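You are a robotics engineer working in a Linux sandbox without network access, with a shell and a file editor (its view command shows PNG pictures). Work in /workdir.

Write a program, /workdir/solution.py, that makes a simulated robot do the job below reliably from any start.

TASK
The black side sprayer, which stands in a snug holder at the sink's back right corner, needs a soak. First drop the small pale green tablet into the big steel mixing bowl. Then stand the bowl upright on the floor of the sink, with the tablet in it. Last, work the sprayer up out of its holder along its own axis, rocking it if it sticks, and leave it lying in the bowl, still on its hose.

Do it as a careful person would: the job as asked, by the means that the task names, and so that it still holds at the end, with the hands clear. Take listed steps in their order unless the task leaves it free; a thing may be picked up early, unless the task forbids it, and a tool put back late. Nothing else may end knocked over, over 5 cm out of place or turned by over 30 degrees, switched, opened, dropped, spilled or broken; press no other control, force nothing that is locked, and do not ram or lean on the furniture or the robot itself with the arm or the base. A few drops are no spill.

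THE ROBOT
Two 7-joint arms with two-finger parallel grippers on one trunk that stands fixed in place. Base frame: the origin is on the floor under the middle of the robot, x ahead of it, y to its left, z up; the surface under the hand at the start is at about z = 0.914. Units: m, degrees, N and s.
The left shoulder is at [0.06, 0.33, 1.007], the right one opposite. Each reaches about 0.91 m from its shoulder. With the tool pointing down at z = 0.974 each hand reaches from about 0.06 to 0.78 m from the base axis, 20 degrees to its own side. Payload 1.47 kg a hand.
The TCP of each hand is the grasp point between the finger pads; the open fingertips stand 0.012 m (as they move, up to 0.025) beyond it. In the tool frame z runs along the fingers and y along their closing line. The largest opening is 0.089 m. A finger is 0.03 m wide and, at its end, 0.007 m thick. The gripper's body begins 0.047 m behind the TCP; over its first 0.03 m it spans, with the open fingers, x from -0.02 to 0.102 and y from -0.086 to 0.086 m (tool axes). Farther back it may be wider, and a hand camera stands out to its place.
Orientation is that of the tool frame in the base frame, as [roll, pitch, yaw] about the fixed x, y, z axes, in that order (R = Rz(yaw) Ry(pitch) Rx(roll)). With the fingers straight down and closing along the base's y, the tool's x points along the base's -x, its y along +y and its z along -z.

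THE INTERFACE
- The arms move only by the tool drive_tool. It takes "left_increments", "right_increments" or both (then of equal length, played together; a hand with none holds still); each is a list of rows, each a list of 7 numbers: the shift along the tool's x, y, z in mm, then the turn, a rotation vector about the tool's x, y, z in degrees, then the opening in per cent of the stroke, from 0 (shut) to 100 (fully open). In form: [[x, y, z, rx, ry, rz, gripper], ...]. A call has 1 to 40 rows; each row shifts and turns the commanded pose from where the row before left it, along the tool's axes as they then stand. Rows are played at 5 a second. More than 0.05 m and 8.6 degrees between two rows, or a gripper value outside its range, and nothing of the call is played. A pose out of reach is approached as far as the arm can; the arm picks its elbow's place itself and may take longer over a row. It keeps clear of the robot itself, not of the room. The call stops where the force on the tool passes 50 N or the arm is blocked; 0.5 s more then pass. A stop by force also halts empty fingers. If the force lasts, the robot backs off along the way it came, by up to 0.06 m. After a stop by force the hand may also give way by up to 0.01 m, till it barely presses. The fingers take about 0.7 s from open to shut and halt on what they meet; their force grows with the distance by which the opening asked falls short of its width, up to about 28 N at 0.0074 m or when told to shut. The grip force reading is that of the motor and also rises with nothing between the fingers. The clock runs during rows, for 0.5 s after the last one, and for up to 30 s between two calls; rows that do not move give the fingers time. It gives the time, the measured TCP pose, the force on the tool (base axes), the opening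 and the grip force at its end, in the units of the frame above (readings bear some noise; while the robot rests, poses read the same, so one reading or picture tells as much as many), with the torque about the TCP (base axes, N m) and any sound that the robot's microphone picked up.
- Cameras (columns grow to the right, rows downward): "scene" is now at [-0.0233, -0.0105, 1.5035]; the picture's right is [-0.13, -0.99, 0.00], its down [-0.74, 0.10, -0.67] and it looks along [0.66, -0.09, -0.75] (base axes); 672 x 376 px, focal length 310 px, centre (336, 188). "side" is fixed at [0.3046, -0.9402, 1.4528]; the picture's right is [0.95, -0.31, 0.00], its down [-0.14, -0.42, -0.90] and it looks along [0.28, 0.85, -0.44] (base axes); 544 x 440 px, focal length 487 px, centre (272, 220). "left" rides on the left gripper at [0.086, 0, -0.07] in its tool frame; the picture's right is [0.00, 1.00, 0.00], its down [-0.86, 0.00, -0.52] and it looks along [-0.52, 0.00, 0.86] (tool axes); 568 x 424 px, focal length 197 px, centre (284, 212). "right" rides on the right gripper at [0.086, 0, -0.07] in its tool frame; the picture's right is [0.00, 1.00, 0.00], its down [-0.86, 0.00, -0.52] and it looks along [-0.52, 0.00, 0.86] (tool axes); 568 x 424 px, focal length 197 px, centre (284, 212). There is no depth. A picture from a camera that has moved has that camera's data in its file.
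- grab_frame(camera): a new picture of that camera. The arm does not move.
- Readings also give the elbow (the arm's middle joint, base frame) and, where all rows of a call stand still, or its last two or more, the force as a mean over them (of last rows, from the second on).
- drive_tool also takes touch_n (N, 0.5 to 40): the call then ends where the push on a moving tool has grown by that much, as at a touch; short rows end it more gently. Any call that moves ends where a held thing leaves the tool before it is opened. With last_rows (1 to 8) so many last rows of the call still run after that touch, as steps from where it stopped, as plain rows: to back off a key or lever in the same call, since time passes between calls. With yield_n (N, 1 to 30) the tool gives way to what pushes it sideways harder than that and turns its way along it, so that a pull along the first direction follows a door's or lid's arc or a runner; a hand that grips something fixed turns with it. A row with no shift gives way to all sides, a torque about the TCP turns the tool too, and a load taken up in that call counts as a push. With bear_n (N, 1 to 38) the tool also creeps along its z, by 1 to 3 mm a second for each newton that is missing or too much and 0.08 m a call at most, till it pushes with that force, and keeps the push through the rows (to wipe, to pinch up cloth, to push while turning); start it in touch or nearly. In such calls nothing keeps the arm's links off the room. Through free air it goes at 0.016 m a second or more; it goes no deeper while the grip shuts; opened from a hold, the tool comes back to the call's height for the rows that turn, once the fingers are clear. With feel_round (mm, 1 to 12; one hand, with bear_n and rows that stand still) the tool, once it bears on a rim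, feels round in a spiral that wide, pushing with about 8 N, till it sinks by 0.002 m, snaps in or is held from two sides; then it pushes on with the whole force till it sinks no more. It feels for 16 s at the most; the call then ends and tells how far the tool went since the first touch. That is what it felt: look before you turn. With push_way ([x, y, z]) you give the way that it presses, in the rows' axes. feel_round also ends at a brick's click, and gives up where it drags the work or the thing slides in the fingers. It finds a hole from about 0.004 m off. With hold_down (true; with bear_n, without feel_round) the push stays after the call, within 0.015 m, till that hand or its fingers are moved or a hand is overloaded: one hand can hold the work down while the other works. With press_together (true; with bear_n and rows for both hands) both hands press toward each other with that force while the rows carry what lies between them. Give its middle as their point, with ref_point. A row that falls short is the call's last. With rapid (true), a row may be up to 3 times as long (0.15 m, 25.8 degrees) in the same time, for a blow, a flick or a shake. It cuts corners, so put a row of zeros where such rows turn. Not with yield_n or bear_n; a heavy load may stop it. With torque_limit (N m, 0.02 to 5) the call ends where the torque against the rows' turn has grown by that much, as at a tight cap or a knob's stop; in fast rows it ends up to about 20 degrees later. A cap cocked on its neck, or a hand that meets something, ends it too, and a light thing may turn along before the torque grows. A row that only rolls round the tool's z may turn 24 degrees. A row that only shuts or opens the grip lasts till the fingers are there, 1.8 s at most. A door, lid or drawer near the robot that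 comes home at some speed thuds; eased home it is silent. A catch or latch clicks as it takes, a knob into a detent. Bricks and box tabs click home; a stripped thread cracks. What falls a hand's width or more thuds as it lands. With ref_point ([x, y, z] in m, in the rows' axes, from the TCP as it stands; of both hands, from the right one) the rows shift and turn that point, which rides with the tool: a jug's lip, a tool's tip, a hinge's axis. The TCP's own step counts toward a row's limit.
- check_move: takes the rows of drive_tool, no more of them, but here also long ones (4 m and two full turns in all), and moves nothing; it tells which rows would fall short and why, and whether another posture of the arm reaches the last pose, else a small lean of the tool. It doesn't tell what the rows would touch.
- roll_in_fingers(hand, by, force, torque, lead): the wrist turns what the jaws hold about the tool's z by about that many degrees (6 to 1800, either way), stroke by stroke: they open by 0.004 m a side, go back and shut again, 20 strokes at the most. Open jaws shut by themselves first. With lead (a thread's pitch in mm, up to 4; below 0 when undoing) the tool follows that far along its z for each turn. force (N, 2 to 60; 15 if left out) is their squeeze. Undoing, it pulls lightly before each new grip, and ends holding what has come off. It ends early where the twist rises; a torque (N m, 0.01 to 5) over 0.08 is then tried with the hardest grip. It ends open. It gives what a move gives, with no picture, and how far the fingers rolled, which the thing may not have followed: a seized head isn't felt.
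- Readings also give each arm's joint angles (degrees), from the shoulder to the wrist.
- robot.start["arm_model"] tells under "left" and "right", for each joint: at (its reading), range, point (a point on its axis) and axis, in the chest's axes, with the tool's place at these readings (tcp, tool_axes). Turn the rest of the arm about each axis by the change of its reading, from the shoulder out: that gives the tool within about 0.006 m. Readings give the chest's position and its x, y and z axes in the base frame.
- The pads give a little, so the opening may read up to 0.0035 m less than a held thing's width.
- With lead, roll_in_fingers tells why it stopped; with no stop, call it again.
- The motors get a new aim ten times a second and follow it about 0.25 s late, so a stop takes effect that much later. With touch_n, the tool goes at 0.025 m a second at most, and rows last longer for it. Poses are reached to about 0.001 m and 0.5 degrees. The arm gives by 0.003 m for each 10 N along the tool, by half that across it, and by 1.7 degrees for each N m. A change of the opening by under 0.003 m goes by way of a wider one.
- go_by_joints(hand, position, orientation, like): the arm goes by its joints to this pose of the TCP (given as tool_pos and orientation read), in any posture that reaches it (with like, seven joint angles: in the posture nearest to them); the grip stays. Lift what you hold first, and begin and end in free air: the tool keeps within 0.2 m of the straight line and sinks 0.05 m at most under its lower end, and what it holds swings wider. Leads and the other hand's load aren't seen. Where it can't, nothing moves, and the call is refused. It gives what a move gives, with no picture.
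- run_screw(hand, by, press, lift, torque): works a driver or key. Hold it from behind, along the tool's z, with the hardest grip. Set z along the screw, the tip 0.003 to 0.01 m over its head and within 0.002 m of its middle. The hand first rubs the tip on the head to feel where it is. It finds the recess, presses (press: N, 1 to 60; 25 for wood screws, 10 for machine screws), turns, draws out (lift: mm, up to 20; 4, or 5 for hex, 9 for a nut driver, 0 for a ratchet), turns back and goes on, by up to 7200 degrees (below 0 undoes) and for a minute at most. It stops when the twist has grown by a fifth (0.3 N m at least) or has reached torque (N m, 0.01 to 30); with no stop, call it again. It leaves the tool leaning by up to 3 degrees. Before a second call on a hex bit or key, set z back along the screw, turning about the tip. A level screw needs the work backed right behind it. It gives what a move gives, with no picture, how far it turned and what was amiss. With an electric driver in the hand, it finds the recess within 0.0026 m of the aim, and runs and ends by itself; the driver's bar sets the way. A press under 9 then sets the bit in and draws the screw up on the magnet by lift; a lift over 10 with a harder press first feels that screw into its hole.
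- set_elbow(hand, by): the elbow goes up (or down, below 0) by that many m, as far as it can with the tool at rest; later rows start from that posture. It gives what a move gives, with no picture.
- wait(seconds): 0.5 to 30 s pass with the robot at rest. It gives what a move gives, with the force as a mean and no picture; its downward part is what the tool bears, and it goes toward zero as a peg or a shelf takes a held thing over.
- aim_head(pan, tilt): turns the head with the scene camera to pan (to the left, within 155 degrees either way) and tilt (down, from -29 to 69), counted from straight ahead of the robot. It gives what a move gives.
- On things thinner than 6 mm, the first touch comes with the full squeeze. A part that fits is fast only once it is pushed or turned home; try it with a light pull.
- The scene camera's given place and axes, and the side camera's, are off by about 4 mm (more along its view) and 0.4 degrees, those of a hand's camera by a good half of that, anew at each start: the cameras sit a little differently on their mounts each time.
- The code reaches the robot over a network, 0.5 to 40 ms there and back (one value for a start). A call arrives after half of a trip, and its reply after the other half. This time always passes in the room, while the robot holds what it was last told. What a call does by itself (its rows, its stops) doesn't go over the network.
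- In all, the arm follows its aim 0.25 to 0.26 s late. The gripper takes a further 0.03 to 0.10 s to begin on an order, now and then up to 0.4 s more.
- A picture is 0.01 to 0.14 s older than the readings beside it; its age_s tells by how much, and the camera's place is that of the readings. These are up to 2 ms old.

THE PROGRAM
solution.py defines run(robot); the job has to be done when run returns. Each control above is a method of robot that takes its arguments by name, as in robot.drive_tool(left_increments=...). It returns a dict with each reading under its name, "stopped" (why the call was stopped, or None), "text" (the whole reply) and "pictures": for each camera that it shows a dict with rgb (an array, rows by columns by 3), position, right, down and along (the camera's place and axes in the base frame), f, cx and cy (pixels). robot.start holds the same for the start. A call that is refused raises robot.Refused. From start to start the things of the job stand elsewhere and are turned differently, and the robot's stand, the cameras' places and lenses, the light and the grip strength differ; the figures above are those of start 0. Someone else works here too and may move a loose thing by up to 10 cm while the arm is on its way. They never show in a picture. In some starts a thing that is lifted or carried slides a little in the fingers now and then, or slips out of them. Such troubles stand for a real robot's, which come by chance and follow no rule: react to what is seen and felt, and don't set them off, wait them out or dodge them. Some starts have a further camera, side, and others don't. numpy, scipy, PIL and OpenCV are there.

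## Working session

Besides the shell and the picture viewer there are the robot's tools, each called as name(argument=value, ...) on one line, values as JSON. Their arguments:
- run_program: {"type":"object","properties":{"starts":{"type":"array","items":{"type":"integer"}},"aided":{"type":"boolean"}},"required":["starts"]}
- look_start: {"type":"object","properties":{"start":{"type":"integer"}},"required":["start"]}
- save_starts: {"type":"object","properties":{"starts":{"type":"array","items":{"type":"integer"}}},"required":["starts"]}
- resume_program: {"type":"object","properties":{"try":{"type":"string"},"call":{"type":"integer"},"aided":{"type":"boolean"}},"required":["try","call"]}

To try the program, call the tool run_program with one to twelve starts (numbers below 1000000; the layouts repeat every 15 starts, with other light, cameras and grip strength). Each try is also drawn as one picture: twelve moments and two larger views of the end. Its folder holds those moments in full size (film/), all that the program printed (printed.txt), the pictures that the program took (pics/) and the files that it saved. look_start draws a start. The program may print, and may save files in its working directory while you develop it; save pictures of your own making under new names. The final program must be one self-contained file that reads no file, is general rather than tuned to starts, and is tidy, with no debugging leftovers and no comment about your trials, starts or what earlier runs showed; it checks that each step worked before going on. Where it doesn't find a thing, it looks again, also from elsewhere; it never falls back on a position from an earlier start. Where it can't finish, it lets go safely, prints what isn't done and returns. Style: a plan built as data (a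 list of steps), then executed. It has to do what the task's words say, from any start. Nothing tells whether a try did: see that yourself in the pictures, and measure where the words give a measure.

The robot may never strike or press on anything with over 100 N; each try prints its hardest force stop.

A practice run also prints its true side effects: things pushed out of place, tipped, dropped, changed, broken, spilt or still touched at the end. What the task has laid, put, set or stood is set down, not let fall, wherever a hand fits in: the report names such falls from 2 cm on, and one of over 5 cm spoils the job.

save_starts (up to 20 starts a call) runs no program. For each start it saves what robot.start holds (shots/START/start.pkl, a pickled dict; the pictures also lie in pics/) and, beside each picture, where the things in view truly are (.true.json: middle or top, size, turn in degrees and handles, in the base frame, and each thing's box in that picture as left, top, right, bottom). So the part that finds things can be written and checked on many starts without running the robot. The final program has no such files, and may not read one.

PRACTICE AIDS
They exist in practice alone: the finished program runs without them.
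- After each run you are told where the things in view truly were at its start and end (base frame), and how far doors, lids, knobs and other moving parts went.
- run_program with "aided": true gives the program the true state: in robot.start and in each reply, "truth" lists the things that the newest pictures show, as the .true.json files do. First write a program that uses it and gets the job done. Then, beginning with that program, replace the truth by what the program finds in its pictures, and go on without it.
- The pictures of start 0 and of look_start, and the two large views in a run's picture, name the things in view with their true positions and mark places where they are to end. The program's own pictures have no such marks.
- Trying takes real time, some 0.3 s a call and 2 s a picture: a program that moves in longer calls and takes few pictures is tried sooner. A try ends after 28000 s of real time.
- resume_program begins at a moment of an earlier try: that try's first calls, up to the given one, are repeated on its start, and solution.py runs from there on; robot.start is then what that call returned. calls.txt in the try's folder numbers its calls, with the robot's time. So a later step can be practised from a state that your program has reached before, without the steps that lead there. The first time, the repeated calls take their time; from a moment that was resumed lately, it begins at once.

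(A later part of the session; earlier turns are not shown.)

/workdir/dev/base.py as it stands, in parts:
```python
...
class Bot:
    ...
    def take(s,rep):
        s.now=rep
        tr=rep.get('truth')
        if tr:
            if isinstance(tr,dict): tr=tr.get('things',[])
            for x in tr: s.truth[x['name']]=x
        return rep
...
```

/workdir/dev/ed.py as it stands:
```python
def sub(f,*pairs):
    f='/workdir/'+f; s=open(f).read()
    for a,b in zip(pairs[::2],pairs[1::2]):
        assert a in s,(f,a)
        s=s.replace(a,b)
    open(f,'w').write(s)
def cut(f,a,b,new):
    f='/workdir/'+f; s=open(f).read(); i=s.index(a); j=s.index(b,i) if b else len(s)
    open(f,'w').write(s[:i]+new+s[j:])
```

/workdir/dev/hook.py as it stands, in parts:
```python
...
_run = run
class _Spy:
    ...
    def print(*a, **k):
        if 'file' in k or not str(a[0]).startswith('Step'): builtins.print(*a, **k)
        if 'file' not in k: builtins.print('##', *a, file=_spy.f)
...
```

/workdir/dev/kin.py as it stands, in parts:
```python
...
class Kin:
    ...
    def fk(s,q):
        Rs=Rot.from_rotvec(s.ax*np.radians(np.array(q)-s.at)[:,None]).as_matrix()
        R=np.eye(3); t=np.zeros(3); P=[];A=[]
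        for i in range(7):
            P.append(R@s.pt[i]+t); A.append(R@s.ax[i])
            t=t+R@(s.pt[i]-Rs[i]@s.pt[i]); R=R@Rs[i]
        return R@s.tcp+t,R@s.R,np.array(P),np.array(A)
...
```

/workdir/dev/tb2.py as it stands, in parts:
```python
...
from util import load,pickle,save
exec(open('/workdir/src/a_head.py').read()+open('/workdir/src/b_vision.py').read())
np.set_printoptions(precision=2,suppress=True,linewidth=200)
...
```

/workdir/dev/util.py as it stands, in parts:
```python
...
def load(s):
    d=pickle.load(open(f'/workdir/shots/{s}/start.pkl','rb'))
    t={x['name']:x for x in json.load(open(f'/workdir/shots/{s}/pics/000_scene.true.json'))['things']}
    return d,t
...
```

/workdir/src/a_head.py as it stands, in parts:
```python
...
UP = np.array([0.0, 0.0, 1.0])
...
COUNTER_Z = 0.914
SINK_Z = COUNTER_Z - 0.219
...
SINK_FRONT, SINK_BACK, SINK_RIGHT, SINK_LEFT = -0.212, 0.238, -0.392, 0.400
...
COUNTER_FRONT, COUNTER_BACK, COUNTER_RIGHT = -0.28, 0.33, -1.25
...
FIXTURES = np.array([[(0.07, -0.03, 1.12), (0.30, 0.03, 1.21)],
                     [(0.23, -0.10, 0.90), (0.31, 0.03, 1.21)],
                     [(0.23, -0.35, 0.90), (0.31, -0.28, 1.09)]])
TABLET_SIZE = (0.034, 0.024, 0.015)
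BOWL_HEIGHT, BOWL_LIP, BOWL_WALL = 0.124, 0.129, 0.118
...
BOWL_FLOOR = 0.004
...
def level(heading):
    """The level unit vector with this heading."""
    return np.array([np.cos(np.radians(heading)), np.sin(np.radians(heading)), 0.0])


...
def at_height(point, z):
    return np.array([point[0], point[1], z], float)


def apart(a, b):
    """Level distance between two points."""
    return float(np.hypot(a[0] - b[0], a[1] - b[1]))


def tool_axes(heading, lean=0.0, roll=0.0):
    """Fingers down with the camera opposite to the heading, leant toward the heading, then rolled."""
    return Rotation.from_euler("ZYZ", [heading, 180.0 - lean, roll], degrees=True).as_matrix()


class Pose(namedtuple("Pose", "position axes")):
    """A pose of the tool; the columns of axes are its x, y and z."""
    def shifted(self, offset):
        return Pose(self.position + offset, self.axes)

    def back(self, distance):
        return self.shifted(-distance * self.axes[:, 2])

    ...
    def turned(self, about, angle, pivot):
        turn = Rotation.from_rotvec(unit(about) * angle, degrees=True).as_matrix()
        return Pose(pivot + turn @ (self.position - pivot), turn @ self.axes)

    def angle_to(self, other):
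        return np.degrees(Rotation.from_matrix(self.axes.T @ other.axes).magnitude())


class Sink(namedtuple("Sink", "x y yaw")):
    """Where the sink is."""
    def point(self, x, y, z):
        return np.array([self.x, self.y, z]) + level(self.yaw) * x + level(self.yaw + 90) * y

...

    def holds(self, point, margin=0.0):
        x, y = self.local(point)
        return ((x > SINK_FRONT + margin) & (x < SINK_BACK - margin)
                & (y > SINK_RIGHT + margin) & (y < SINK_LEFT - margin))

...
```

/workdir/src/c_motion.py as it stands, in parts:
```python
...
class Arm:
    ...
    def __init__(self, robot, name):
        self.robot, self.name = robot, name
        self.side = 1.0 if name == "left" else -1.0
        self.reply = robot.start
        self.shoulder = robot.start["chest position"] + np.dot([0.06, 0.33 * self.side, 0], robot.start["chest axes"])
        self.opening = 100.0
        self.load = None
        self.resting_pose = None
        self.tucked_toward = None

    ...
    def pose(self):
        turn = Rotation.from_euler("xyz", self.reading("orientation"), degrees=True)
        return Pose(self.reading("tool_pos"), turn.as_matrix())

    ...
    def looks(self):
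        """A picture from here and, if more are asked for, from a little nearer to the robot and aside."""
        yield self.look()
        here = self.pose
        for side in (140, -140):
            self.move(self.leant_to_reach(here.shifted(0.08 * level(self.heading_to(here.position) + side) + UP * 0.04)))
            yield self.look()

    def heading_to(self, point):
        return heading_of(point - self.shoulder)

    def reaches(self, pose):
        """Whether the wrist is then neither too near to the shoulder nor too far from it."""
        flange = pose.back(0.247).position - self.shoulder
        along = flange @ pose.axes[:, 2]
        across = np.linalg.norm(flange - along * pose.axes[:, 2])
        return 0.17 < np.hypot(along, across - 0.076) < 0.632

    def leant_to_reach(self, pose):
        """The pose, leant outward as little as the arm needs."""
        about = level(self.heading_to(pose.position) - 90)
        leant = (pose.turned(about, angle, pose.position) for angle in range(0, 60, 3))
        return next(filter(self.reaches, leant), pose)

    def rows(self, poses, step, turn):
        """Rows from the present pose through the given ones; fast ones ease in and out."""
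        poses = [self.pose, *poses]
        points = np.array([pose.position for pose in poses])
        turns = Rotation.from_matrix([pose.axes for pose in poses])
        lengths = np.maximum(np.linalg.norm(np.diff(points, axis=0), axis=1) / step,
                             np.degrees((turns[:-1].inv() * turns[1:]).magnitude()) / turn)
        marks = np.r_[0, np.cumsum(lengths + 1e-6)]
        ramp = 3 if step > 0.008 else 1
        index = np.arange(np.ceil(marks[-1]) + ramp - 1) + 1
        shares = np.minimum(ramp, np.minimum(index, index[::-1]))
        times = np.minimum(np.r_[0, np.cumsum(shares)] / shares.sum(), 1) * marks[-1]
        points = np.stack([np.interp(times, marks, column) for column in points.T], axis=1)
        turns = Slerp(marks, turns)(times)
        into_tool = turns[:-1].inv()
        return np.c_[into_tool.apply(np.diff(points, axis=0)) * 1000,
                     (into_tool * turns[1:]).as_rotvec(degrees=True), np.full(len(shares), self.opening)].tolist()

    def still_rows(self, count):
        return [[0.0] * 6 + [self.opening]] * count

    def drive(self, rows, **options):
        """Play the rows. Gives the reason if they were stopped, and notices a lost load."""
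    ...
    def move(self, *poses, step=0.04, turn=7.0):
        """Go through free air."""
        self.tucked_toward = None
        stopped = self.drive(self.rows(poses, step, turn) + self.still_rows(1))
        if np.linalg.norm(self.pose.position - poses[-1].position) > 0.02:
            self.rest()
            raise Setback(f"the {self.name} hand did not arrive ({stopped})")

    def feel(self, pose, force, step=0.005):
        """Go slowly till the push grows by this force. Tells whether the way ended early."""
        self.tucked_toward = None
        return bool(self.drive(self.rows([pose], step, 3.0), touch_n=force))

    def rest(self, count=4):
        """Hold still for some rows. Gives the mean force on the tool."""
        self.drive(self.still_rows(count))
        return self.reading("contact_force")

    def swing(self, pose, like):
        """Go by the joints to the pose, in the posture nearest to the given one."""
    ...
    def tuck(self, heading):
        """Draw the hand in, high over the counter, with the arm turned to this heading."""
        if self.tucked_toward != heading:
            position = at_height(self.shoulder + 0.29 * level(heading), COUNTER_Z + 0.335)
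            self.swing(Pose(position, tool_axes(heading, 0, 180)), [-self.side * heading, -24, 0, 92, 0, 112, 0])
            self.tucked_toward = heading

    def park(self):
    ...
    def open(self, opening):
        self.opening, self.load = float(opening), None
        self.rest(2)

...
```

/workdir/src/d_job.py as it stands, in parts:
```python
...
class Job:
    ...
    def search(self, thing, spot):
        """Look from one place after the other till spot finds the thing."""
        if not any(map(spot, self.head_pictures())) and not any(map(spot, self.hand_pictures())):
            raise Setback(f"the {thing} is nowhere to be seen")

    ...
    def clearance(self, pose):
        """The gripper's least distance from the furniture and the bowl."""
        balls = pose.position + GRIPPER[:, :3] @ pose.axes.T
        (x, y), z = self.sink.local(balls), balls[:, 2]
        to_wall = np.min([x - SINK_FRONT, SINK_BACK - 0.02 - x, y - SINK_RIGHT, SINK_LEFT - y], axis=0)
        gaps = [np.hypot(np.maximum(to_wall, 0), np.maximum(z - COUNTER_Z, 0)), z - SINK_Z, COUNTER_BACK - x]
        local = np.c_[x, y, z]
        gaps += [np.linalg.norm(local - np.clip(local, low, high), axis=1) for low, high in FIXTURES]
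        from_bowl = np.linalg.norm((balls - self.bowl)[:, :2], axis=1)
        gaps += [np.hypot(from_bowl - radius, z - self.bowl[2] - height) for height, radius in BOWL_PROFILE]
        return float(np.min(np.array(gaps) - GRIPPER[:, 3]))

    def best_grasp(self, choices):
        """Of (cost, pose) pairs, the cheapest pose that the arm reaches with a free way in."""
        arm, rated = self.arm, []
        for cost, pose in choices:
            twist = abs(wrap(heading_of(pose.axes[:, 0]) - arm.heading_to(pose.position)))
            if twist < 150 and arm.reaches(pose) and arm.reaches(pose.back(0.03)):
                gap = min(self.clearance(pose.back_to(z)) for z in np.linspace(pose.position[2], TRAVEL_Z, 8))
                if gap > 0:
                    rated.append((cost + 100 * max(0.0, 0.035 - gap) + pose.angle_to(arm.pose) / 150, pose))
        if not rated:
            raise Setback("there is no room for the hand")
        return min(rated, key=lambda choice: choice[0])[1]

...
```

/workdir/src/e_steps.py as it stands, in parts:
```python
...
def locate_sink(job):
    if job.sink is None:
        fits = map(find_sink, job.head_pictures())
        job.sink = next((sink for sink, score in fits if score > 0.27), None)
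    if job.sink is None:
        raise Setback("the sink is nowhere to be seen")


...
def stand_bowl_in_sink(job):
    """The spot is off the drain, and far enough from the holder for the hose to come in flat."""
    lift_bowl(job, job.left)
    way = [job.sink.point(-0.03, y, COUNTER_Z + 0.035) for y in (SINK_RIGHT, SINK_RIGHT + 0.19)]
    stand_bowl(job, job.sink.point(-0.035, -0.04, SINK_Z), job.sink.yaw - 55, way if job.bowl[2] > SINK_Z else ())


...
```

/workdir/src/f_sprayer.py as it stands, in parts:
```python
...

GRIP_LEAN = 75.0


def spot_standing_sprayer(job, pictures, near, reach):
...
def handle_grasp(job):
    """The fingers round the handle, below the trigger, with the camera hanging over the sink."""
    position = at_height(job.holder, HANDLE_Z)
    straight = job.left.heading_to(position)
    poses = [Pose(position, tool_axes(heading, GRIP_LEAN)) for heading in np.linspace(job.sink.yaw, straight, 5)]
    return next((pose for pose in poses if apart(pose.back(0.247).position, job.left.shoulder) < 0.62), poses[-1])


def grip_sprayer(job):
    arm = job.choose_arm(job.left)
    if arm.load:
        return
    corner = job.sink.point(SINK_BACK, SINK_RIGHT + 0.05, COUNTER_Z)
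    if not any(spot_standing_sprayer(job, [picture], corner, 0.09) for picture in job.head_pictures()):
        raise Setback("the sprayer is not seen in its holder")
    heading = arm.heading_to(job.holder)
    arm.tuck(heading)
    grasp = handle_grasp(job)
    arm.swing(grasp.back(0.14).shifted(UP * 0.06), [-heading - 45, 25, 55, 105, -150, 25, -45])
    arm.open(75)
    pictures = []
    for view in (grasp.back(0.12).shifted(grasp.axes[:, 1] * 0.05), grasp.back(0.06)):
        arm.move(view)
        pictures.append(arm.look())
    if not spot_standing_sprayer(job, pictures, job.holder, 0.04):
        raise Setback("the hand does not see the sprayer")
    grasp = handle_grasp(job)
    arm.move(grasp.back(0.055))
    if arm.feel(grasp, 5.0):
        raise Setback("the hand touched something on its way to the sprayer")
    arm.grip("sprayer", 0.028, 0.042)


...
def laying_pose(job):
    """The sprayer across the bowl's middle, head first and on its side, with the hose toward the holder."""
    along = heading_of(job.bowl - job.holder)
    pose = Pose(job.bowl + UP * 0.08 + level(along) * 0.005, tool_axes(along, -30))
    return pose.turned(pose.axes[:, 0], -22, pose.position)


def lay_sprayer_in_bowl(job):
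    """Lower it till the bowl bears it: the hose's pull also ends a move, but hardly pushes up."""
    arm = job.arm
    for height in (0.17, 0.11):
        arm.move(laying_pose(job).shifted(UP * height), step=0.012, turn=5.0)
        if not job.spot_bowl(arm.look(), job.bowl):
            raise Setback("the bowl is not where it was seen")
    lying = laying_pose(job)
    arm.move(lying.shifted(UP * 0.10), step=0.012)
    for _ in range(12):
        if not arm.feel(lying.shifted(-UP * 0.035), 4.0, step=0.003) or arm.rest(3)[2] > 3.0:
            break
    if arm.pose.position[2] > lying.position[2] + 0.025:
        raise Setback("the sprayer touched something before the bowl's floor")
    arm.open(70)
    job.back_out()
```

```bash
cd /workdir && python3 - <<'E'
exec(open('dev/ed.py').read())
sub('src/a_head.py','''TABLET_SIZE =''','''# The wall cabinets with their end shelves, to either side of the window.
CABINETS = np.array([[(0.10, -3.0, 1.31), (0.5, -0.42, 3.0)],
                     [(0.10, 0.42, 1.31), (0.5, 3.0, 3.0)]])
TABLET_SIZE =''','''    def holds(self''','''    def distance_to(self, boxes, point):
        local = np.stack([*self.local(point), point[..., 2]], axis=-1)
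        return np.min([np.linalg.norm(local - np.clip(local, low, high), axis=-1) for low, high in boxes], axis=0)

    def holds(self''')
cut('src/c_motion.py','    def reaches','    def rows','''    def can_take(self, pose, stretch=0.632):
        """Whether the wrist is then within the arm's reach and clear of the wall cabinets."""
        wrist = pose.back(0.247).position
        along = (wrist - self.shoulder) @ pose.axes[:, 2]
        across = np.linalg.norm(wrist - self.shoulder - along * pose.axes[:, 2])
        return (0.17 < np.hypot(along, across - 0.076) < stretch
                and (self.sink is None or self.sink.distance_to(CABINETS, wrist) > 0.08))

    def leant(self, pose):
        """A pose with the fingers down, leant outward as little as the arm needs to take it."""
        if pose.axes[2, 2] > -0.5:
            return pose
        about = level(self.heading_to(pose.position) - 90)
        return next(filter(self.can_take, (pose.turned(about, angle, pose.position) for angle in range(0, 60, 2))), pose)

    def way_through(self, poses):
        """Straight lines from the present pose through the given ones, in short pieces that the arm can take."""
        way = [self.pose]
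        for goal in map(self.leant, poses):
            start = way[-1]
            pieces = int(np.linalg.norm(goal.position - start.position) / 0.03) + 1
            way += [self.leant(start.toward(goal, piece / pieces)) for piece in range(1, pieces + 1)]
        return way

''')
sub('src/c_motion.py','        poses = [self.pose, *poses]\n','        poses = self.way_through(poses)\n','''        self.opening = 100.0
''','''        self.sink = None
        self.opening = 100.0
''','''            self.move(self.leant_to_reach(here.shifted(0.08 * level(self.heading_to(here.position) + side) + UP * 0.04)))
''','''            self.move(here.shifted(0.08 * level(self.heading_to(here.position) + side) + UP * 0.04))
''','''        stopped = self.drive(self.rows(poses, step, turn) + self.still_rows(1))
        if np.linalg.norm(self.pose.position - poses[-1].position) > 0.02:
            self.rest()
''','''        start = self.pose
        stopped = self.drive(self.rows(poses, step, turn) + self.still_rows(1))
        if np.linalg.norm(self.pose.position - poses[-1].position) > (0.008 if stopped else 0.02):
            gone = np.linalg.norm(self.pose.position - start.position)
            self.feel(self.pose.toward(start, 0.04 / max(gone, 0.04)), 10.0)
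''','''        """Go through free air."""''','''        """Go through free air; if that fails, back off a little."""''','''        if self.tucked_toward != heading:
            position = at_height(self.shoulder + 0.29 * level(heading), COUNTER_Z + 0.335)
            self.swing(Pose(position, tool_axes(heading, 0, 180)), [-self.side * heading, -24, 0, 92, 0, 112, 0])
            self.tucked_toward = heading
''','''        first = [self.heading_to(self.pose.position)] if self.tucked_toward is None else []
        for toward in (*first, heading):
            if toward != self.tucked_toward:
                position = at_height(self.shoulder + 0.29 * level(toward), COUNTER_Z + 0.335)
                self.swing(Pose(position, tool_axes(toward, 0, 180)), [-self.side * toward, -24, 0, 92, 0, 112, 0])
                self.tucked_toward = toward
''')
sub('src/a_head.py','''    def angle_to(self''','''    def toward(self, other, share):
        turn = Rotation.from_matrix(self.axes.T @ other.axes).as_rotvec()
        return Pose(self.position + share * (other.position - self.position),
                    self.axes @ Rotation.from_rotvec(share * turn).as_matrix())

    def angle_to(self''')
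import re
for f in ('src/d_job.py','src/e_steps.py','src/g_plan.py'):
    s=open(f).read(); out=''
    while True:
        m=re.search(r'(self\.)?arm\.leant_to_reach\(',s)
        if not m: break
        d=1;i=m.end()
        while d: d+={'(':1,')':-1}.get(s[i],0); i+=1
        s=s[:m.start()]+s[m.end():i-1]+s[i:]
    open(f,'w').write(s.replace('arm.reaches(','arm.can_take('))
sub('src/d_job.py','''        local = np.c_[x, y, z]
        gaps += [np.linalg.norm(local - np.clip(local, low, high), axis=1) for low, high in FIXTURES]
''','''        gaps.append(self.sink.distance_to(FIXTURES, balls))
''','arm.can_take(pose.back(0.03))','arm.can_take(pose.shifted(UP * 0.035))')
sub('src/e_steps.py','''        job.sink = next((sink for sink, score in fits if score > 0.27), None)
''','''        job.sink = job.left.sink = job.right.sink = next((sink for sink, score in fits if score > 0.27), None)
''','''    axes = Pose(job.bowl + UP * 0.17, tool_axes(arm.heading_to(job.bowl), 0, 180)).axes
    floor = Pose(job.bowl + UP * BOWL_FLOOR, axes).back(0.026).shifted(-0.008 * axes[:, 0] * [1, 1, 0])
''','''    floor = Pose(job.bowl + UP * BOWL_FLOOR, tool_axes(arm.heading_to(job.bowl), 14, 180)).back(0.029)
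''')
cut('src/f_sprayer.py','    straight = job.left','def grip_sprayer','''    headings = np.linspace(job.sink.yaw, job.left.heading_to(position), 5)
    poses = [Pose(position, tool_axes(heading, GRIP_LEAN)) for heading in headings]
    return next((pose for pose in poses if job.left.can_take(pose, stretch=0.641)), poses[-1])


''')
cut('src/f_sprayer.py','    for _ in range(12):','    if arm.pose.position[2] > lying','''    for _ in range(8):
        before = arm.pose.position[2]
        arm.feel(lying.shifted(-UP * 0.03), 4.0, step=0.003)
        if before - 0.004 < arm.pose.position[2] < lying.position[2] + 0.015:
            break
''')
sub('src/f_sprayer.py','''the hose's pull also ends a move, but hardly pushes up.''','''a tug of the hose also ends a move, but the next one goes on.''','level(along) * 0.005','level(along) * X_OFF','pose.axes[:, 0], -22','pose.axes[:, 0], X_TURN','GRIP_LEAN = 75.0\n','GRIP_LEAN = 75.0\nX_OFF, X_TURN, X_Y = 0.015, -15, -0.04\n')
sub('src/e_steps.py','job.sink.point(-0.035, -0.04, SINK_Z)','job.sink.point(-0.03, X_Y, SINK_Z)')
E
cat > dev/x3.py <<'E'
def _dev_run(robot):
    global X_OFF,X_TURN,X_Y
    t={x['name']:x for x in robot.start['truth']}; k=tuple(np.round(t['steel mixing bowl']['centre'][:2],2))
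    tab={(0.62,-0.27):(0.02,-15,-0.04),(0.6,-0.21):(0.02,-15,-0.12),(0.48,-0.19):(0.02,-10,-0.12),(0.75,-0.24):(0.02,-10,-0.17)}
    X_OFF,X_TURN,X_Y=min(tab.items(),key=lambda e:apart(e[0],k))[1]; print(X_OFF,X_TURN,X_Y)
    _run(robot)
E
cat > dev/sm.py <<'E'
"""summary of runs: final truth, setbacks, least link clearance"""
import sys,glob,re; sys.path.insert(0,'/workdir/dev')
from util import load
from kin import Kin
exec(open('/workdir/src/a_head.py').read())
d0,_=load(0); K={h[0]:Kin(d0,h) for h in('left','right')}
for r in sorted(sum([glob.glob('/workdir/runs/%s*'%a) for a in sys.argv[1:]],[])):
    st=int(r.split('start')[1]); S=Sink(*load(st%15)[1]['sink']['top'][:2],0); L=open(r+'/log.txt').read().split('\n'); worst=(9,); T={}; fm=0
    for l in L:
        m=re.match(r'(\d+) \S+ ([lr]) .* F (\S+ \S+ \S+) .* J ((?:-?\d+ ?){7})',l)
        if m:
            tcp,R,P,A=K[m[2]].fk([float(x) for x in m[4].split()]); fm=max(fm,np.linalg.norm([float(x) for x in m[3].split()]))
            pts=np.vstack([np.linspace(a,b,6) for a,b in ((P[1],P[3]),(P[3],P[5]),(P[5],tcp-R[:,2]*0.247))])
            x,y=S.local(pts); z=pts[:,2]; tw=np.min([x-SINK_FRONT,SINK_BACK-x,y-SINK_RIGHT,SINK_LEFT-y],axis=0); tw=np.maximum(tw,COUNTER_FRONT-x)
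            for nm,g in (('counter',np.hypot(np.maximum(tw,0),np.maximum(z-COUNTER_Z,0))),('tap',S.distance_to(FIXTURES,pts)),('cab',S.distance_to(CABINETS,pts))):
                if g.min()<worst[0]: worst=(round(g.min(),3),nm,'pt',int(g.argmin()),'call',m[1])
        m=re.match(r' +TRUE +(sprayer|ng bowl|tablet) (\[.*?\]) yaw (\S+) tilt (\S+)',l)
        if m: T[m[1]]=(np.array(eval(m[2])),m[3],m[4])
    o=''
    if 'sprayer' in T: o='spr r %.3f z %.3f yaw %s tilt %s; bowl tilt %s'%(apart(T['sprayer'][0],T['ng bowl'][0]),T['sprayer'][0][2],*T['sprayer'][1:],T['ng bowl'][2])
    print(r[14:],o,'| link',*worst,'| Fmax %.0f'%fm,'| leant',sum('leant' in l for l in L),'| setbacks',sum('Setback' in l for l in L),'| sounds',sum('sound' in l or 'heard' in l for l in L))
E
python3 dev/sm.py 008 010; dev/build.sh dev dev/x3.py
```

```text
008_start11 spr r 0.451 z 0.999 yaw -90.0 tilt 0; bowl tilt 0 | link 0.066 cab pt 17 call 21 | Fmax 4 | leant 0 | setbacks 3 | sounds 0
008_start3 spr r 0.077 z 0.771 yaw 85.0 tilt 131; bowl tilt 0 | link 0.028 cab pt 17 call 19 | Fmax 5 | leant 0 | setbacks 0 | sounds 0
010_start12 spr r 0.050 z 0.757 yaw -22.0 tilt 135; bowl tilt 0 | link 0.105 tap pt 11 call 73 | Fmax 6 | leant 0 | setbacks 0 | sounds 0
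010_start13 spr r 0.047 z 0.760 yaw 63.0 tilt 120; bowl tilt 0 | link 0.0 cab pt 17 call 46 | Fmax 8 | leant 12 | setbacks 6 | sounds 0
010_start22 spr r 0.056 z 0.760 yaw -3.0 tilt 133; bowl tilt 0 | link 0.107 tap pt 11 call 60 | Fmax 6 | leant 0 | setbacks 0 | sounds 0
1027 solution.py
```

run_program(starts=[27,28,52,26], aided=true)

```text
start 27: the program ran to its end; ended at 212 s after 113 calls; force stops 0; side effects: none; picture: runs/012_start27/film.png
truly, at the start (base frame, m): dishwasher tablet middle [0.394, -0.583, 0.921], turned 158.0 degrees; steel mixing bowl middle [0.624, -0.272, 0.976], turned 7.0 degrees; sink top [0.64, 0.35, 0.695], turned -90.0 degrees; side sprayer middle [0.917, 0.039, 0.999], turned -90.0 degrees
truly, at the end (base frame, m): dishwasher tablet middle [0.662, 0.296, 0.706], turned -167.0 degrees; steel mixing bowl middle [0.626, 0.3, 0.757], turned 3.0 degrees; sink top [0.64, 0.35, 0.695], turned -90.0 degrees; side sprayer middle [0.653, 0.262, 0.766], turned 67.0 degrees
truly, parts that move: sprayer trigger slides from 0 (shut) to 5 (open) mm: -0 at the start, -0 to -0 on the way, -0 at the end; tap temperature dial turns from 0 (shut) to 75 (open) degrees: 0 at the start, 0 to 0 on the way, 0 at the end; tap lever turns from 0 (shut) to 56 (open) degrees: 0 at the start, 0 to 0 on the way, 0 at the end; soap pump slides from 0 (shut) to 14 (open) mm: -0 at the start, -0 to -0 on the way, -0 at the end; right sink door turns from 0 (shut) to 120 (open) degrees: 0 at the start, 0 to 0 on the way, 0 at the end
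0.02 -15 -0.04
The sprayer lies in the bowl in the sink, with the tablet.

start 28: the program ran to its end; ended at 178 s after 96 calls; force stops 0; side effects: none; picture: runs/012_start28/film.png
truly, at the start (base frame, m): dishwasher tablet middle [0.377, -0.365, 0.921], turned -137.0 degrees; steel mixing bowl middle [0.596, -0.212, 0.976], turned 79.0 degrees; sink top [0.49, 0.35, 0.695], turned -90.0 degrees; side sprayer middle [0.767, 0.039, 0.999], turned -90.0 degrees; sprayer trigger middle [0.731, 0.031, 1.032], slid to -0.0 (shut 0.0, open 0.005); arrow card middle [0.735, -0.238, 1.402], turned 180.0 degrees
truly, at the end (base frame, m): dishwasher tablet middle [0.501, 0.188, 0.706], turned -131.0 degrees; steel mixing bowl middle [0.475, 0.216, 0.757], turned 72.0 degrees; sink top [0.49, 0.35, 0.695], turned -90.0 degrees; side sprayer middle [0.509, 0.201, 0.774], turned 85.0 degrees
truly, parts that move: sprayer trigger slides from 0 (shut) to 5 (open) mm: -0 at the start, -0 to -0 on the way, -0 at the end; tap temperature dial turns from 0 (shut) to 75 (open) degrees: 0 at the start, 0 to 0 on the way, 0 at the end; tap lever turns from 0 (shut) to 56 (open) degrees: 0 at the start, 0 to 0 on the way, 0 at the end; right sink door turns from 0 (shut) to 120 (open) degrees: 0 at the start, 0 to 0 on the way, 0 at the end; soap pump slides from 0 (shut) to 14 (open) mm: -0 at the start, -0 to -0 on the way, -0 at the end
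0.02 -15 -0.12
The sprayer lies in the bowl in the sink, with the tablet.

start 52: the program ran to its end; ended at 186 s after 99 calls; force stops 0; side effects: none; picture: runs/012_start52/film.png
truly, at the start (base frame, m): dishwasher tablet middle [0.434, -0.382, 0.921], turned 168.0 degrees; steel mixing bowl middle [0.48, -0.19, 0.976], turned -167.0 degrees; sink top [0.64, 0.35, 0.695], turned -90.0 degrees; side sprayer middle [0.917, 0.039, 0.999], turned -90.0 degrees
truly, at the end (base frame, m): dishwasher tablet middle [0.663, 0.22, 0.706], turned -98.0 degrees; steel mixing bowl middle [0.623, 0.222, 0.757], turned -172.0 degrees; sink top [0.64, 0.35, 0.695], turned -90.0 degrees; side sprayer middle [0.653, 0.193, 0.773], turned 78.0 degrees
truly, parts that move: dishwasher power button slides from 0 (shut) to 3 (open) mm: -0 at the start, -0 to -0 on the way, -0 at the end; tap temperature dial turns from 0 (shut) to 75 (open) degrees: 0 at the start, 0 to 0 on the way, 0 at the end; tap lever turns from 0 (shut) to 56 (open) degrees: 0 at the start, 0 to 0 on the way, 0 at the end; right sink door turns from 0 (shut) to 120 (open) degrees: 0 at the start, 0 to 0 on the way, 0 at the end; soap pump slides from 0 (shut) to 14 (open) mm: -0 at the start, -0 to -0 on the way, -0 at the end; sprayer trigger slides from 0 (shut) to 5 (open) mm: -0 at the start, -0 to -0 on the way, -0 at the end
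0.02 -10 -0.12
The sprayer lies in the bowl in the sink, with the tablet.

start 26: the program ran to its end; ended at 214 s after 114 calls; force stops 0; side effects: none; picture: runs/012_start26/film.png
truly, at the start (base frame, m): dishwasher tablet middle [0.604, -0.566, 0.921], turned 164.0 degrees; steel mixing bowl middle [0.752, -0.236, 0.976], turned -131.0 degrees; sink top [0.64, 0.4, 0.695], turned -90.0 degrees; side sprayer middle [0.917, 0.089, 0.999], turned -90.0 degrees
truly, at the end (base frame, m): dishwasher tablet middle [0.628, 0.191, 0.706], turned -140.0 degrees; steel mixing bowl middle [0.612, 0.225, 0.757], turned -134.0 degrees; sink top [0.64, 0.4, 0.695], turned -90.0 degrees; side sprayer middle [0.647, 0.215, 0.774], turned 87.0 degrees
truly, parts that move: sprayer trigger slides from 0 (shut) to 5 (open) mm: -0 at the start, -0 to -0 on the way, -0 at the end; tap temperature dial turns from 0 (shut) to 75 (open) degrees: 0 at the start, 0 to 0 on the way, 0 at the end; tap lever turns from 0 (shut) to 56 (open) degrees: 0 at the start, 0 to 0 on the way, 0 at the end; right sink door turns from 0 (shut) to 120 (open) degrees: 0 at the start, 0 to 0 on the way, 0 at the end
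0.02 -10 -0.17
The sprayer lies in the bowl in the sink, with the tablet.
```

```bash
cd /workdir && python3 dev/sm.py 012 && wc -l src/*.py && cat src/a_head.py src/c_motion.py
```

```text
012_start26 spr r 0.036 z 0.774 yaw 87.0 tilt 136; bowl tilt 0 | link 0.082 cab pt 17 call 33 | Fmax 5 | leant 0 | setbacks 0 | sounds 0
012_start27 spr r 0.047 z 0.766 yaw 67.0 tilt 126; bowl tilt 0 | link 0.103 tap pt 11 call 79 | Fmax 5 | leant 0 | setbacks 0 | sounds 0
012_start28 spr r 0.037 z 0.774 yaw 85.0 tilt 136; bowl tilt 0 | link 0.079 cab pt 17 call 38 | Fmax 5 | leant 0 | setbacks 0 | sounds 0
012_start52 spr r 0.042 z 0.773 yaw 78.0 tilt 135; bowl tilt 0 | link 0.098 counter pt 11 call 93 | Fmax 5 | leant 0 | setbacks 0 | sounds 0
  134 src/a_head.py
  207 src/b_vision.py
  154 src/c_motion.py
  142 src/d_job.py
  164 src/e_steps.py
  105 src/f_sprayer.py
   66 src/g_plan.py
  972 total
"""Soak the side sprayer: tablet into the bowl, bowl into the sink, sprayer into the bowl.

The job is the list PLAN at the end of this file. Each step acts and is then checked from fresh
pictures and readings; a step that did not work is tried again from whatever is then seen.
Units are m, N and degrees, in the robot's base frame unless said otherwise.
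"""
from collections import Counter, namedtuple
from itertools import chain, dropwhile

import cv2
import numpy as np
from scipy import ndimage, optimize
from scipy.spatial.transform import Rotation, Slerp

UP = np.array([0.0, 0.0, 1.0])

# Sizes of the furniture and of the things.
COUNTER_Z = 0.914
SINK_Z = COUNTER_Z - 0.219
# The sink's own frame: origin amid its floor, x toward the wall, y to the left.
SINK_FRONT, SINK_BACK, SINK_RIGHT, SINK_LEFT = -0.212, 0.238, -0.392, 0.400
SINK_FLANGE = 0.026
COUNTER_FRONT, COUNTER_BACK, COUNTER_RIGHT = -0.28, 0.33, -1.25
# The tap's spout, its pillar with the lever, and the sprayer's holder, as boxes in the sink's frame.
FIXTURES = np.array([[(0.07, -0.03, 1.12), (0.30, 0.03, 1.21)],
                     [(0.23, -0.10, 0.90), (0.31, 0.03, 1.21)],
                     [(0.23, -0.35, 0.90), (0.31, -0.28, 1.09)]])
# The wall cabinets with their end shelves, to either side of the window.
CABINETS = np.array([[(0.10, -3.0, 1.31), (0.5, -0.42, 3.0)],
                     [(0.10, 0.42, 1.31), (0.5, 3.0, 3.0)]])
TABLET_SIZE = (0.034, 0.024, 0.015)
BOWL_HEIGHT, BOWL_LIP, BOWL_WALL = 0.124, 0.129, 0.118
BOWL_WALL_LEAN = 12.0
BOWL_FLOOR = 0.004
# The bowl's outside: (height over its foot, radius).
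BOWL_PROFILE = np.array([(0.0, 0.05), (0.02, 0.08), (0.05, 0.102), (0.085, 0.114), (BOWL_HEIGHT, BOWL_LIP)])
# The sprayer in its holder: (height over the counter, radius).
SPRAYER_PROFILE = np.array([(0.002, 0.024), (0.008, 0.023), (0.016, 0.016), (0.044, 0.014),
                            (0.052, 0.0165), (0.102, 0.0165), (0.108, 0.014), (0.130, 0.014)])
HANDLE_Z = COUNTER_Z + 0.080

# The gripper as balls in the tool's frame: (x, y, z, radius).
GRIPPER = np.array([(0, 0.034, -0.012, 0.016), (0, -0.034, -0.012, 0.016), (0, 0.056, -0.06, 0.028),
                    (0, -0.056, -0.06, 0.028), (0.088, 0, -0.08, 0.033), (0, 0, -0.11, 0.048),
                    (0, 0, -0.17, 0.048), (0, 0, -0.24, 0.06)])
# From this height of the tool on, the fingers pass over the bowl on the counter.
TRAVEL_Z = COUNTER_Z + 0.2


# ---------------------------------------------------------------- geometry

def unit(vector):
    return np.asarray(vector, float) / np.linalg.norm(vector)


def level(heading):
    """The level unit vector with this heading."""
    return np.array([np.cos(np.radians(heading)), np.sin(np.radians(heading)), 0.0])


def heading_of(vector):
    return float(np.degrees(np.arctan2(vector[1], vector[0])))


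def wrap(angle):
    return (angle + 180.0) % 360.0 - 180.0


def at_height(point, z):
    return np.array([point[0], point[1], z], float)


def apart(a, b):
    """Level distance between two points."""
    return float(np.hypot(a[0] - b[0], a[1] - b[1]))


def tool_axes(heading, lean=0.0, roll=0.0):
    """Fingers down with the camera opposite to the heading, leant toward the heading, then rolled."""
    return Rotation.from_euler("ZYZ", [heading, 180.0 - lean, roll], degrees=True).as_matrix()


class Pose(namedtuple("Pose", "position axes")):
    """A pose of the tool; the columns of axes are its x, y and z."""

    def shifted(self, offset):
        return Pose(self.position + offset, self.axes)

    def back(self, distance):
        return self.shifted(-distance * self.axes[:, 2])

    def back_to(self, z):
        """Drawn back along the fingers up to this height."""
        return self.back(max(z - self.position[2], 0.0) / max(-self.axes[2, 2], 0.5))

    def turned(self, about, angle, pivot):
        turn = Rotation.from_rotvec(unit(about) * angle, degrees=True).as_matrix()
        return Pose(pivot + turn @ (self.position - pivot), turn @ self.axes)

    def toward(self, other, share):
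        turn = Rotation.from_matrix(self.axes.T @ other.axes).as_rotvec()
        return Pose(self.position + share * (other.position - self.position),
                    self.axes @ Rotation.from_rotvec(share * turn).as_matrix())

    def angle_to(self, other):
        return np.degrees(Rotation.from_matrix(self.axes.T @ other.axes).magnitude())


class Sink(namedtuple("Sink", "x y yaw")):
    """Where the sink is."""

    def point(self, x, y, z):
        return np.array([self.x, self.y, z]) + level(self.yaw) * x + level(self.yaw + 90) * y

    def local(self, point):
        offset = np.asarray(point, float) - [self.x, self.y, 0.0]
        return offset @ level(self.yaw), offset @ level(self.yaw + 90)

    def distance_to(self, boxes, point):
        local = np.stack([*self.local(point), point[..., 2]], axis=-1)
        return np.min([np.linalg.norm(local - np.clip(local, low, high), axis=-1) for low, high in boxes], axis=0)

    def holds(self, point, margin=0.0):
        x, y = self.local(point)
        return ((x > SINK_FRONT + margin) & (x < SINK_BACK - margin)
                & (y > SINK_RIGHT + margin) & (y < SINK_LEFT - margin))

    def borders(self, point):
        """Whether the point is over the counter to the right of the sink or in front of it."""
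        x, y = self.local(point)
        return ((x > COUNTER_FRONT - 0.02) & (x < COUNTER_BACK) & (y > COUNTER_RIGHT) & (y < SINK_LEFT)
                & ~self.holds(point))


# ---------------------------------------------------------------- moving

class Setback(Exception):
    """Something did not go as meant, so the step has to start over."""


class Arm:
    """One arm with its gripper and its camera."""

    def __init__(self, robot, name):
        self.robot, self.name = robot, name
        self.side = 1.0 if name == "left" else -1.0
        self.reply = robot.start
        self.shoulder = robot.start["chest position"] + np.dot([0.06, 0.33 * self.side, 0], robot.start["chest axes"])
        self.sink = None
        self.opening = 100.0
        self.load = None
        self.resting_pose = None
        self.tucked_toward = None

    def reading(self, key):
        return np.array(self.reply[f"{self.name}_{key}"], float)

    @property
    def pose(self):
        turn = Rotation.from_euler("xyz", self.reading("orientation"), degrees=True)
        return Pose(self.reading("tool_pos"), turn.as_matrix())

    def look(self):
        return Picture(self.robot.grab_frame(camera=self.name)["pictures"][self.name], from_hand=True)

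    def looks(self):
        """A picture from here and, if more are asked for, from a little nearer to the robot and aside."""
        yield self.look()
        here = self.pose
        for side in (140, -140):
            self.move(here.shifted(0.08 * level(self.heading_to(here.position) + side) + UP * 0.04))
            yield self.look()

    def heading_to(self, point):
        return heading_of(point - self.shoulder)

    def can_take(self, pose, stretch=0.632):
        """Whether the wrist is then within the arm's reach and clear of the wall cabinets."""
        wrist = pose.back(0.247).position
        along = (wrist - self.shoulder) @ pose.axes[:, 2]
        across = np.linalg.norm(wrist - self.shoulder - along * pose.axes[:, 2])
        return (0.17 < np.hypot(along, across - 0.076) < stretch
                and (self.sink is None or self.sink.distance_to(CABINETS, wrist) > 0.08))

    def leant(self, pose):
        """A pose with the fingers down, leant outward as little as the arm needs to take it."""
        if pose.axes[2, 2] > -0.5:
            return pose
        about = level(self.heading_to(pose.position) - 90)
        return next(filter(self.can_take, (pose.turned(about, angle, pose.position) for angle in range(0, 60, 2))), pose)

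    def way_through(self, poses):
        """Straight lines from the present pose through the given ones, in short pieces that the arm can take."""
        way = [self.pose]
        for goal in map(self.leant, poses):
            start = way[-1]
            pieces = int(np.linalg.norm(goal.position - start.position) / 0.03) + 1
            way += [self.leant(start.toward(goal, piece / pieces)) for piece in range(1, pieces + 1)]
        return way

    def rows(self, poses, step, turn):
        """Rows from the present pose through the given ones; fast ones ease in and out."""
        poses = self.way_through(poses)
        points = np.array([pose.position for pose in poses])
        turns = Rotation.from_matrix([pose.axes for pose in poses])
        lengths = np.maximum(np.linalg.norm(np.diff(points, axis=0), axis=1) / step,
                             np.degrees((turns[:-1].inv() * turns[1:]).magnitude()) / turn)
        marks = np.r_[0, np.cumsum(lengths + 1e-6)]
        ramp = 3 if step > 0.008 else 1
        index = np.arange(np.ceil(marks[-1]) + ramp - 1) + 1
        shares = np.minimum(ramp, np.minimum(index, index[::-1]))
        times = np.minimum(np.r_[0, np.cumsum(shares)] / shares.sum(), 1) * marks[-1]
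        points = np.stack([np.interp(times, marks, column) for column in points.T], axis=1)
        turns = Slerp(marks, turns)(times)
        into_tool = turns[:-1].inv()
        return np.c_[into_tool.apply(np.diff(points, axis=0)) * 1000,
                     (into_tool * turns[1:]).as_rotvec(degrees=True), np.full(len(shares), self.opening)].tolist()

    def still_rows(self, count):
        return [[0.0] * 6 + [self.opening]] * count

    def drive(self, rows, **options):
        """Play the rows. Gives the reason if they were stopped, and notices a lost load."""
        for first in range(0, len(rows), 40):
            self.reply = self.robot.drive_tool(**{f"{self.name}_increments": rows[first:first + 40]}, **options)
            if self.load and self.reading("width") < 0.003:
                lost, self.load = self.load, None
                raise Setback(f"the {lost} slipped out of the fingers")
            if self.reply["stopped"]:
                break
        return self.reply["stopped"]

    def move(self, *poses, step=0.04, turn=7.0):
        """Go through free air; if that fails, back off a little."""
        self.tucked_toward = None
        start = self.pose
        stopped = self.drive(self.rows(poses, step, turn) + self.still_rows(1))
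        if np.linalg.norm(self.pose.position - poses[-1].position) > (0.008 if stopped else 0.02):
            gone = np.linalg.norm(self.pose.position - start.position)
            self.feel(self.pose.toward(start, 0.04 / max(gone, 0.04)), 10.0)
            raise Setback(f"the {self.name} hand did not arrive ({stopped})")

    def feel(self, pose, force, step=0.005):
        """Go slowly till the push grows by this force. Tells whether the way ended early."""
        self.tucked_toward = None
        return bool(self.drive(self.rows([pose], step, 3.0), touch_n=force))

    def rest(self, count=4):
        """Hold still for some rows. Gives the mean force on the tool."""
        self.drive(self.still_rows(count))
        return self.reading("contact_force")

    def swing(self, pose, like):
        """Go by the joints to the pose, in the posture nearest to the given one."""
        self.tucked_toward = None
        self.reply = self.robot.go_by_joints(
            hand=self.name, position=pose.position.tolist(), like=[float(angle) for angle in like],
            orientation=Rotation.from_matrix(pose.axes).as_euler("xyz", degrees=True).tolist())
        if np.linalg.norm(self.pose.position - pose.position) > 0.02:
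            raise Setback(f"the {self.name} arm did not arrive ({self.reply['stopped']})")

    def tuck(self, heading):
        """Draw the hand in, high over the counter, with the arm turned to this heading."""
        first = [self.heading_to(self.pose.position)] if self.tucked_toward is None else []
        for toward in (*first, heading):
            if toward != self.tucked_toward:
                position = at_height(self.shoulder + 0.29 * level(toward), COUNTER_Z + 0.335)
                self.swing(Pose(position, tool_axes(toward, 0, 180)), [-self.side * toward, -24, 0, 92, 0, 112, 0])
                self.tucked_toward = toward

    def park(self):
        self.tuck(self.side * 49.0)

    def grip(self, thing, thinnest, thickest):
        self.opening = 0.0
        self.rest(2)
        if not thinnest < self.reading("width") < thickest:
            raise Setback(f"the fingers missed the {thing}")
        self.load, self.resting_pose = thing, self.pose

    def open(self, opening):
        self.opening, self.load = float(opening), None
        self.rest(2)

    def raise_elbow(self):
        self.reply = self.robot.set_elbow(hand=self.name, by=0.15)
```

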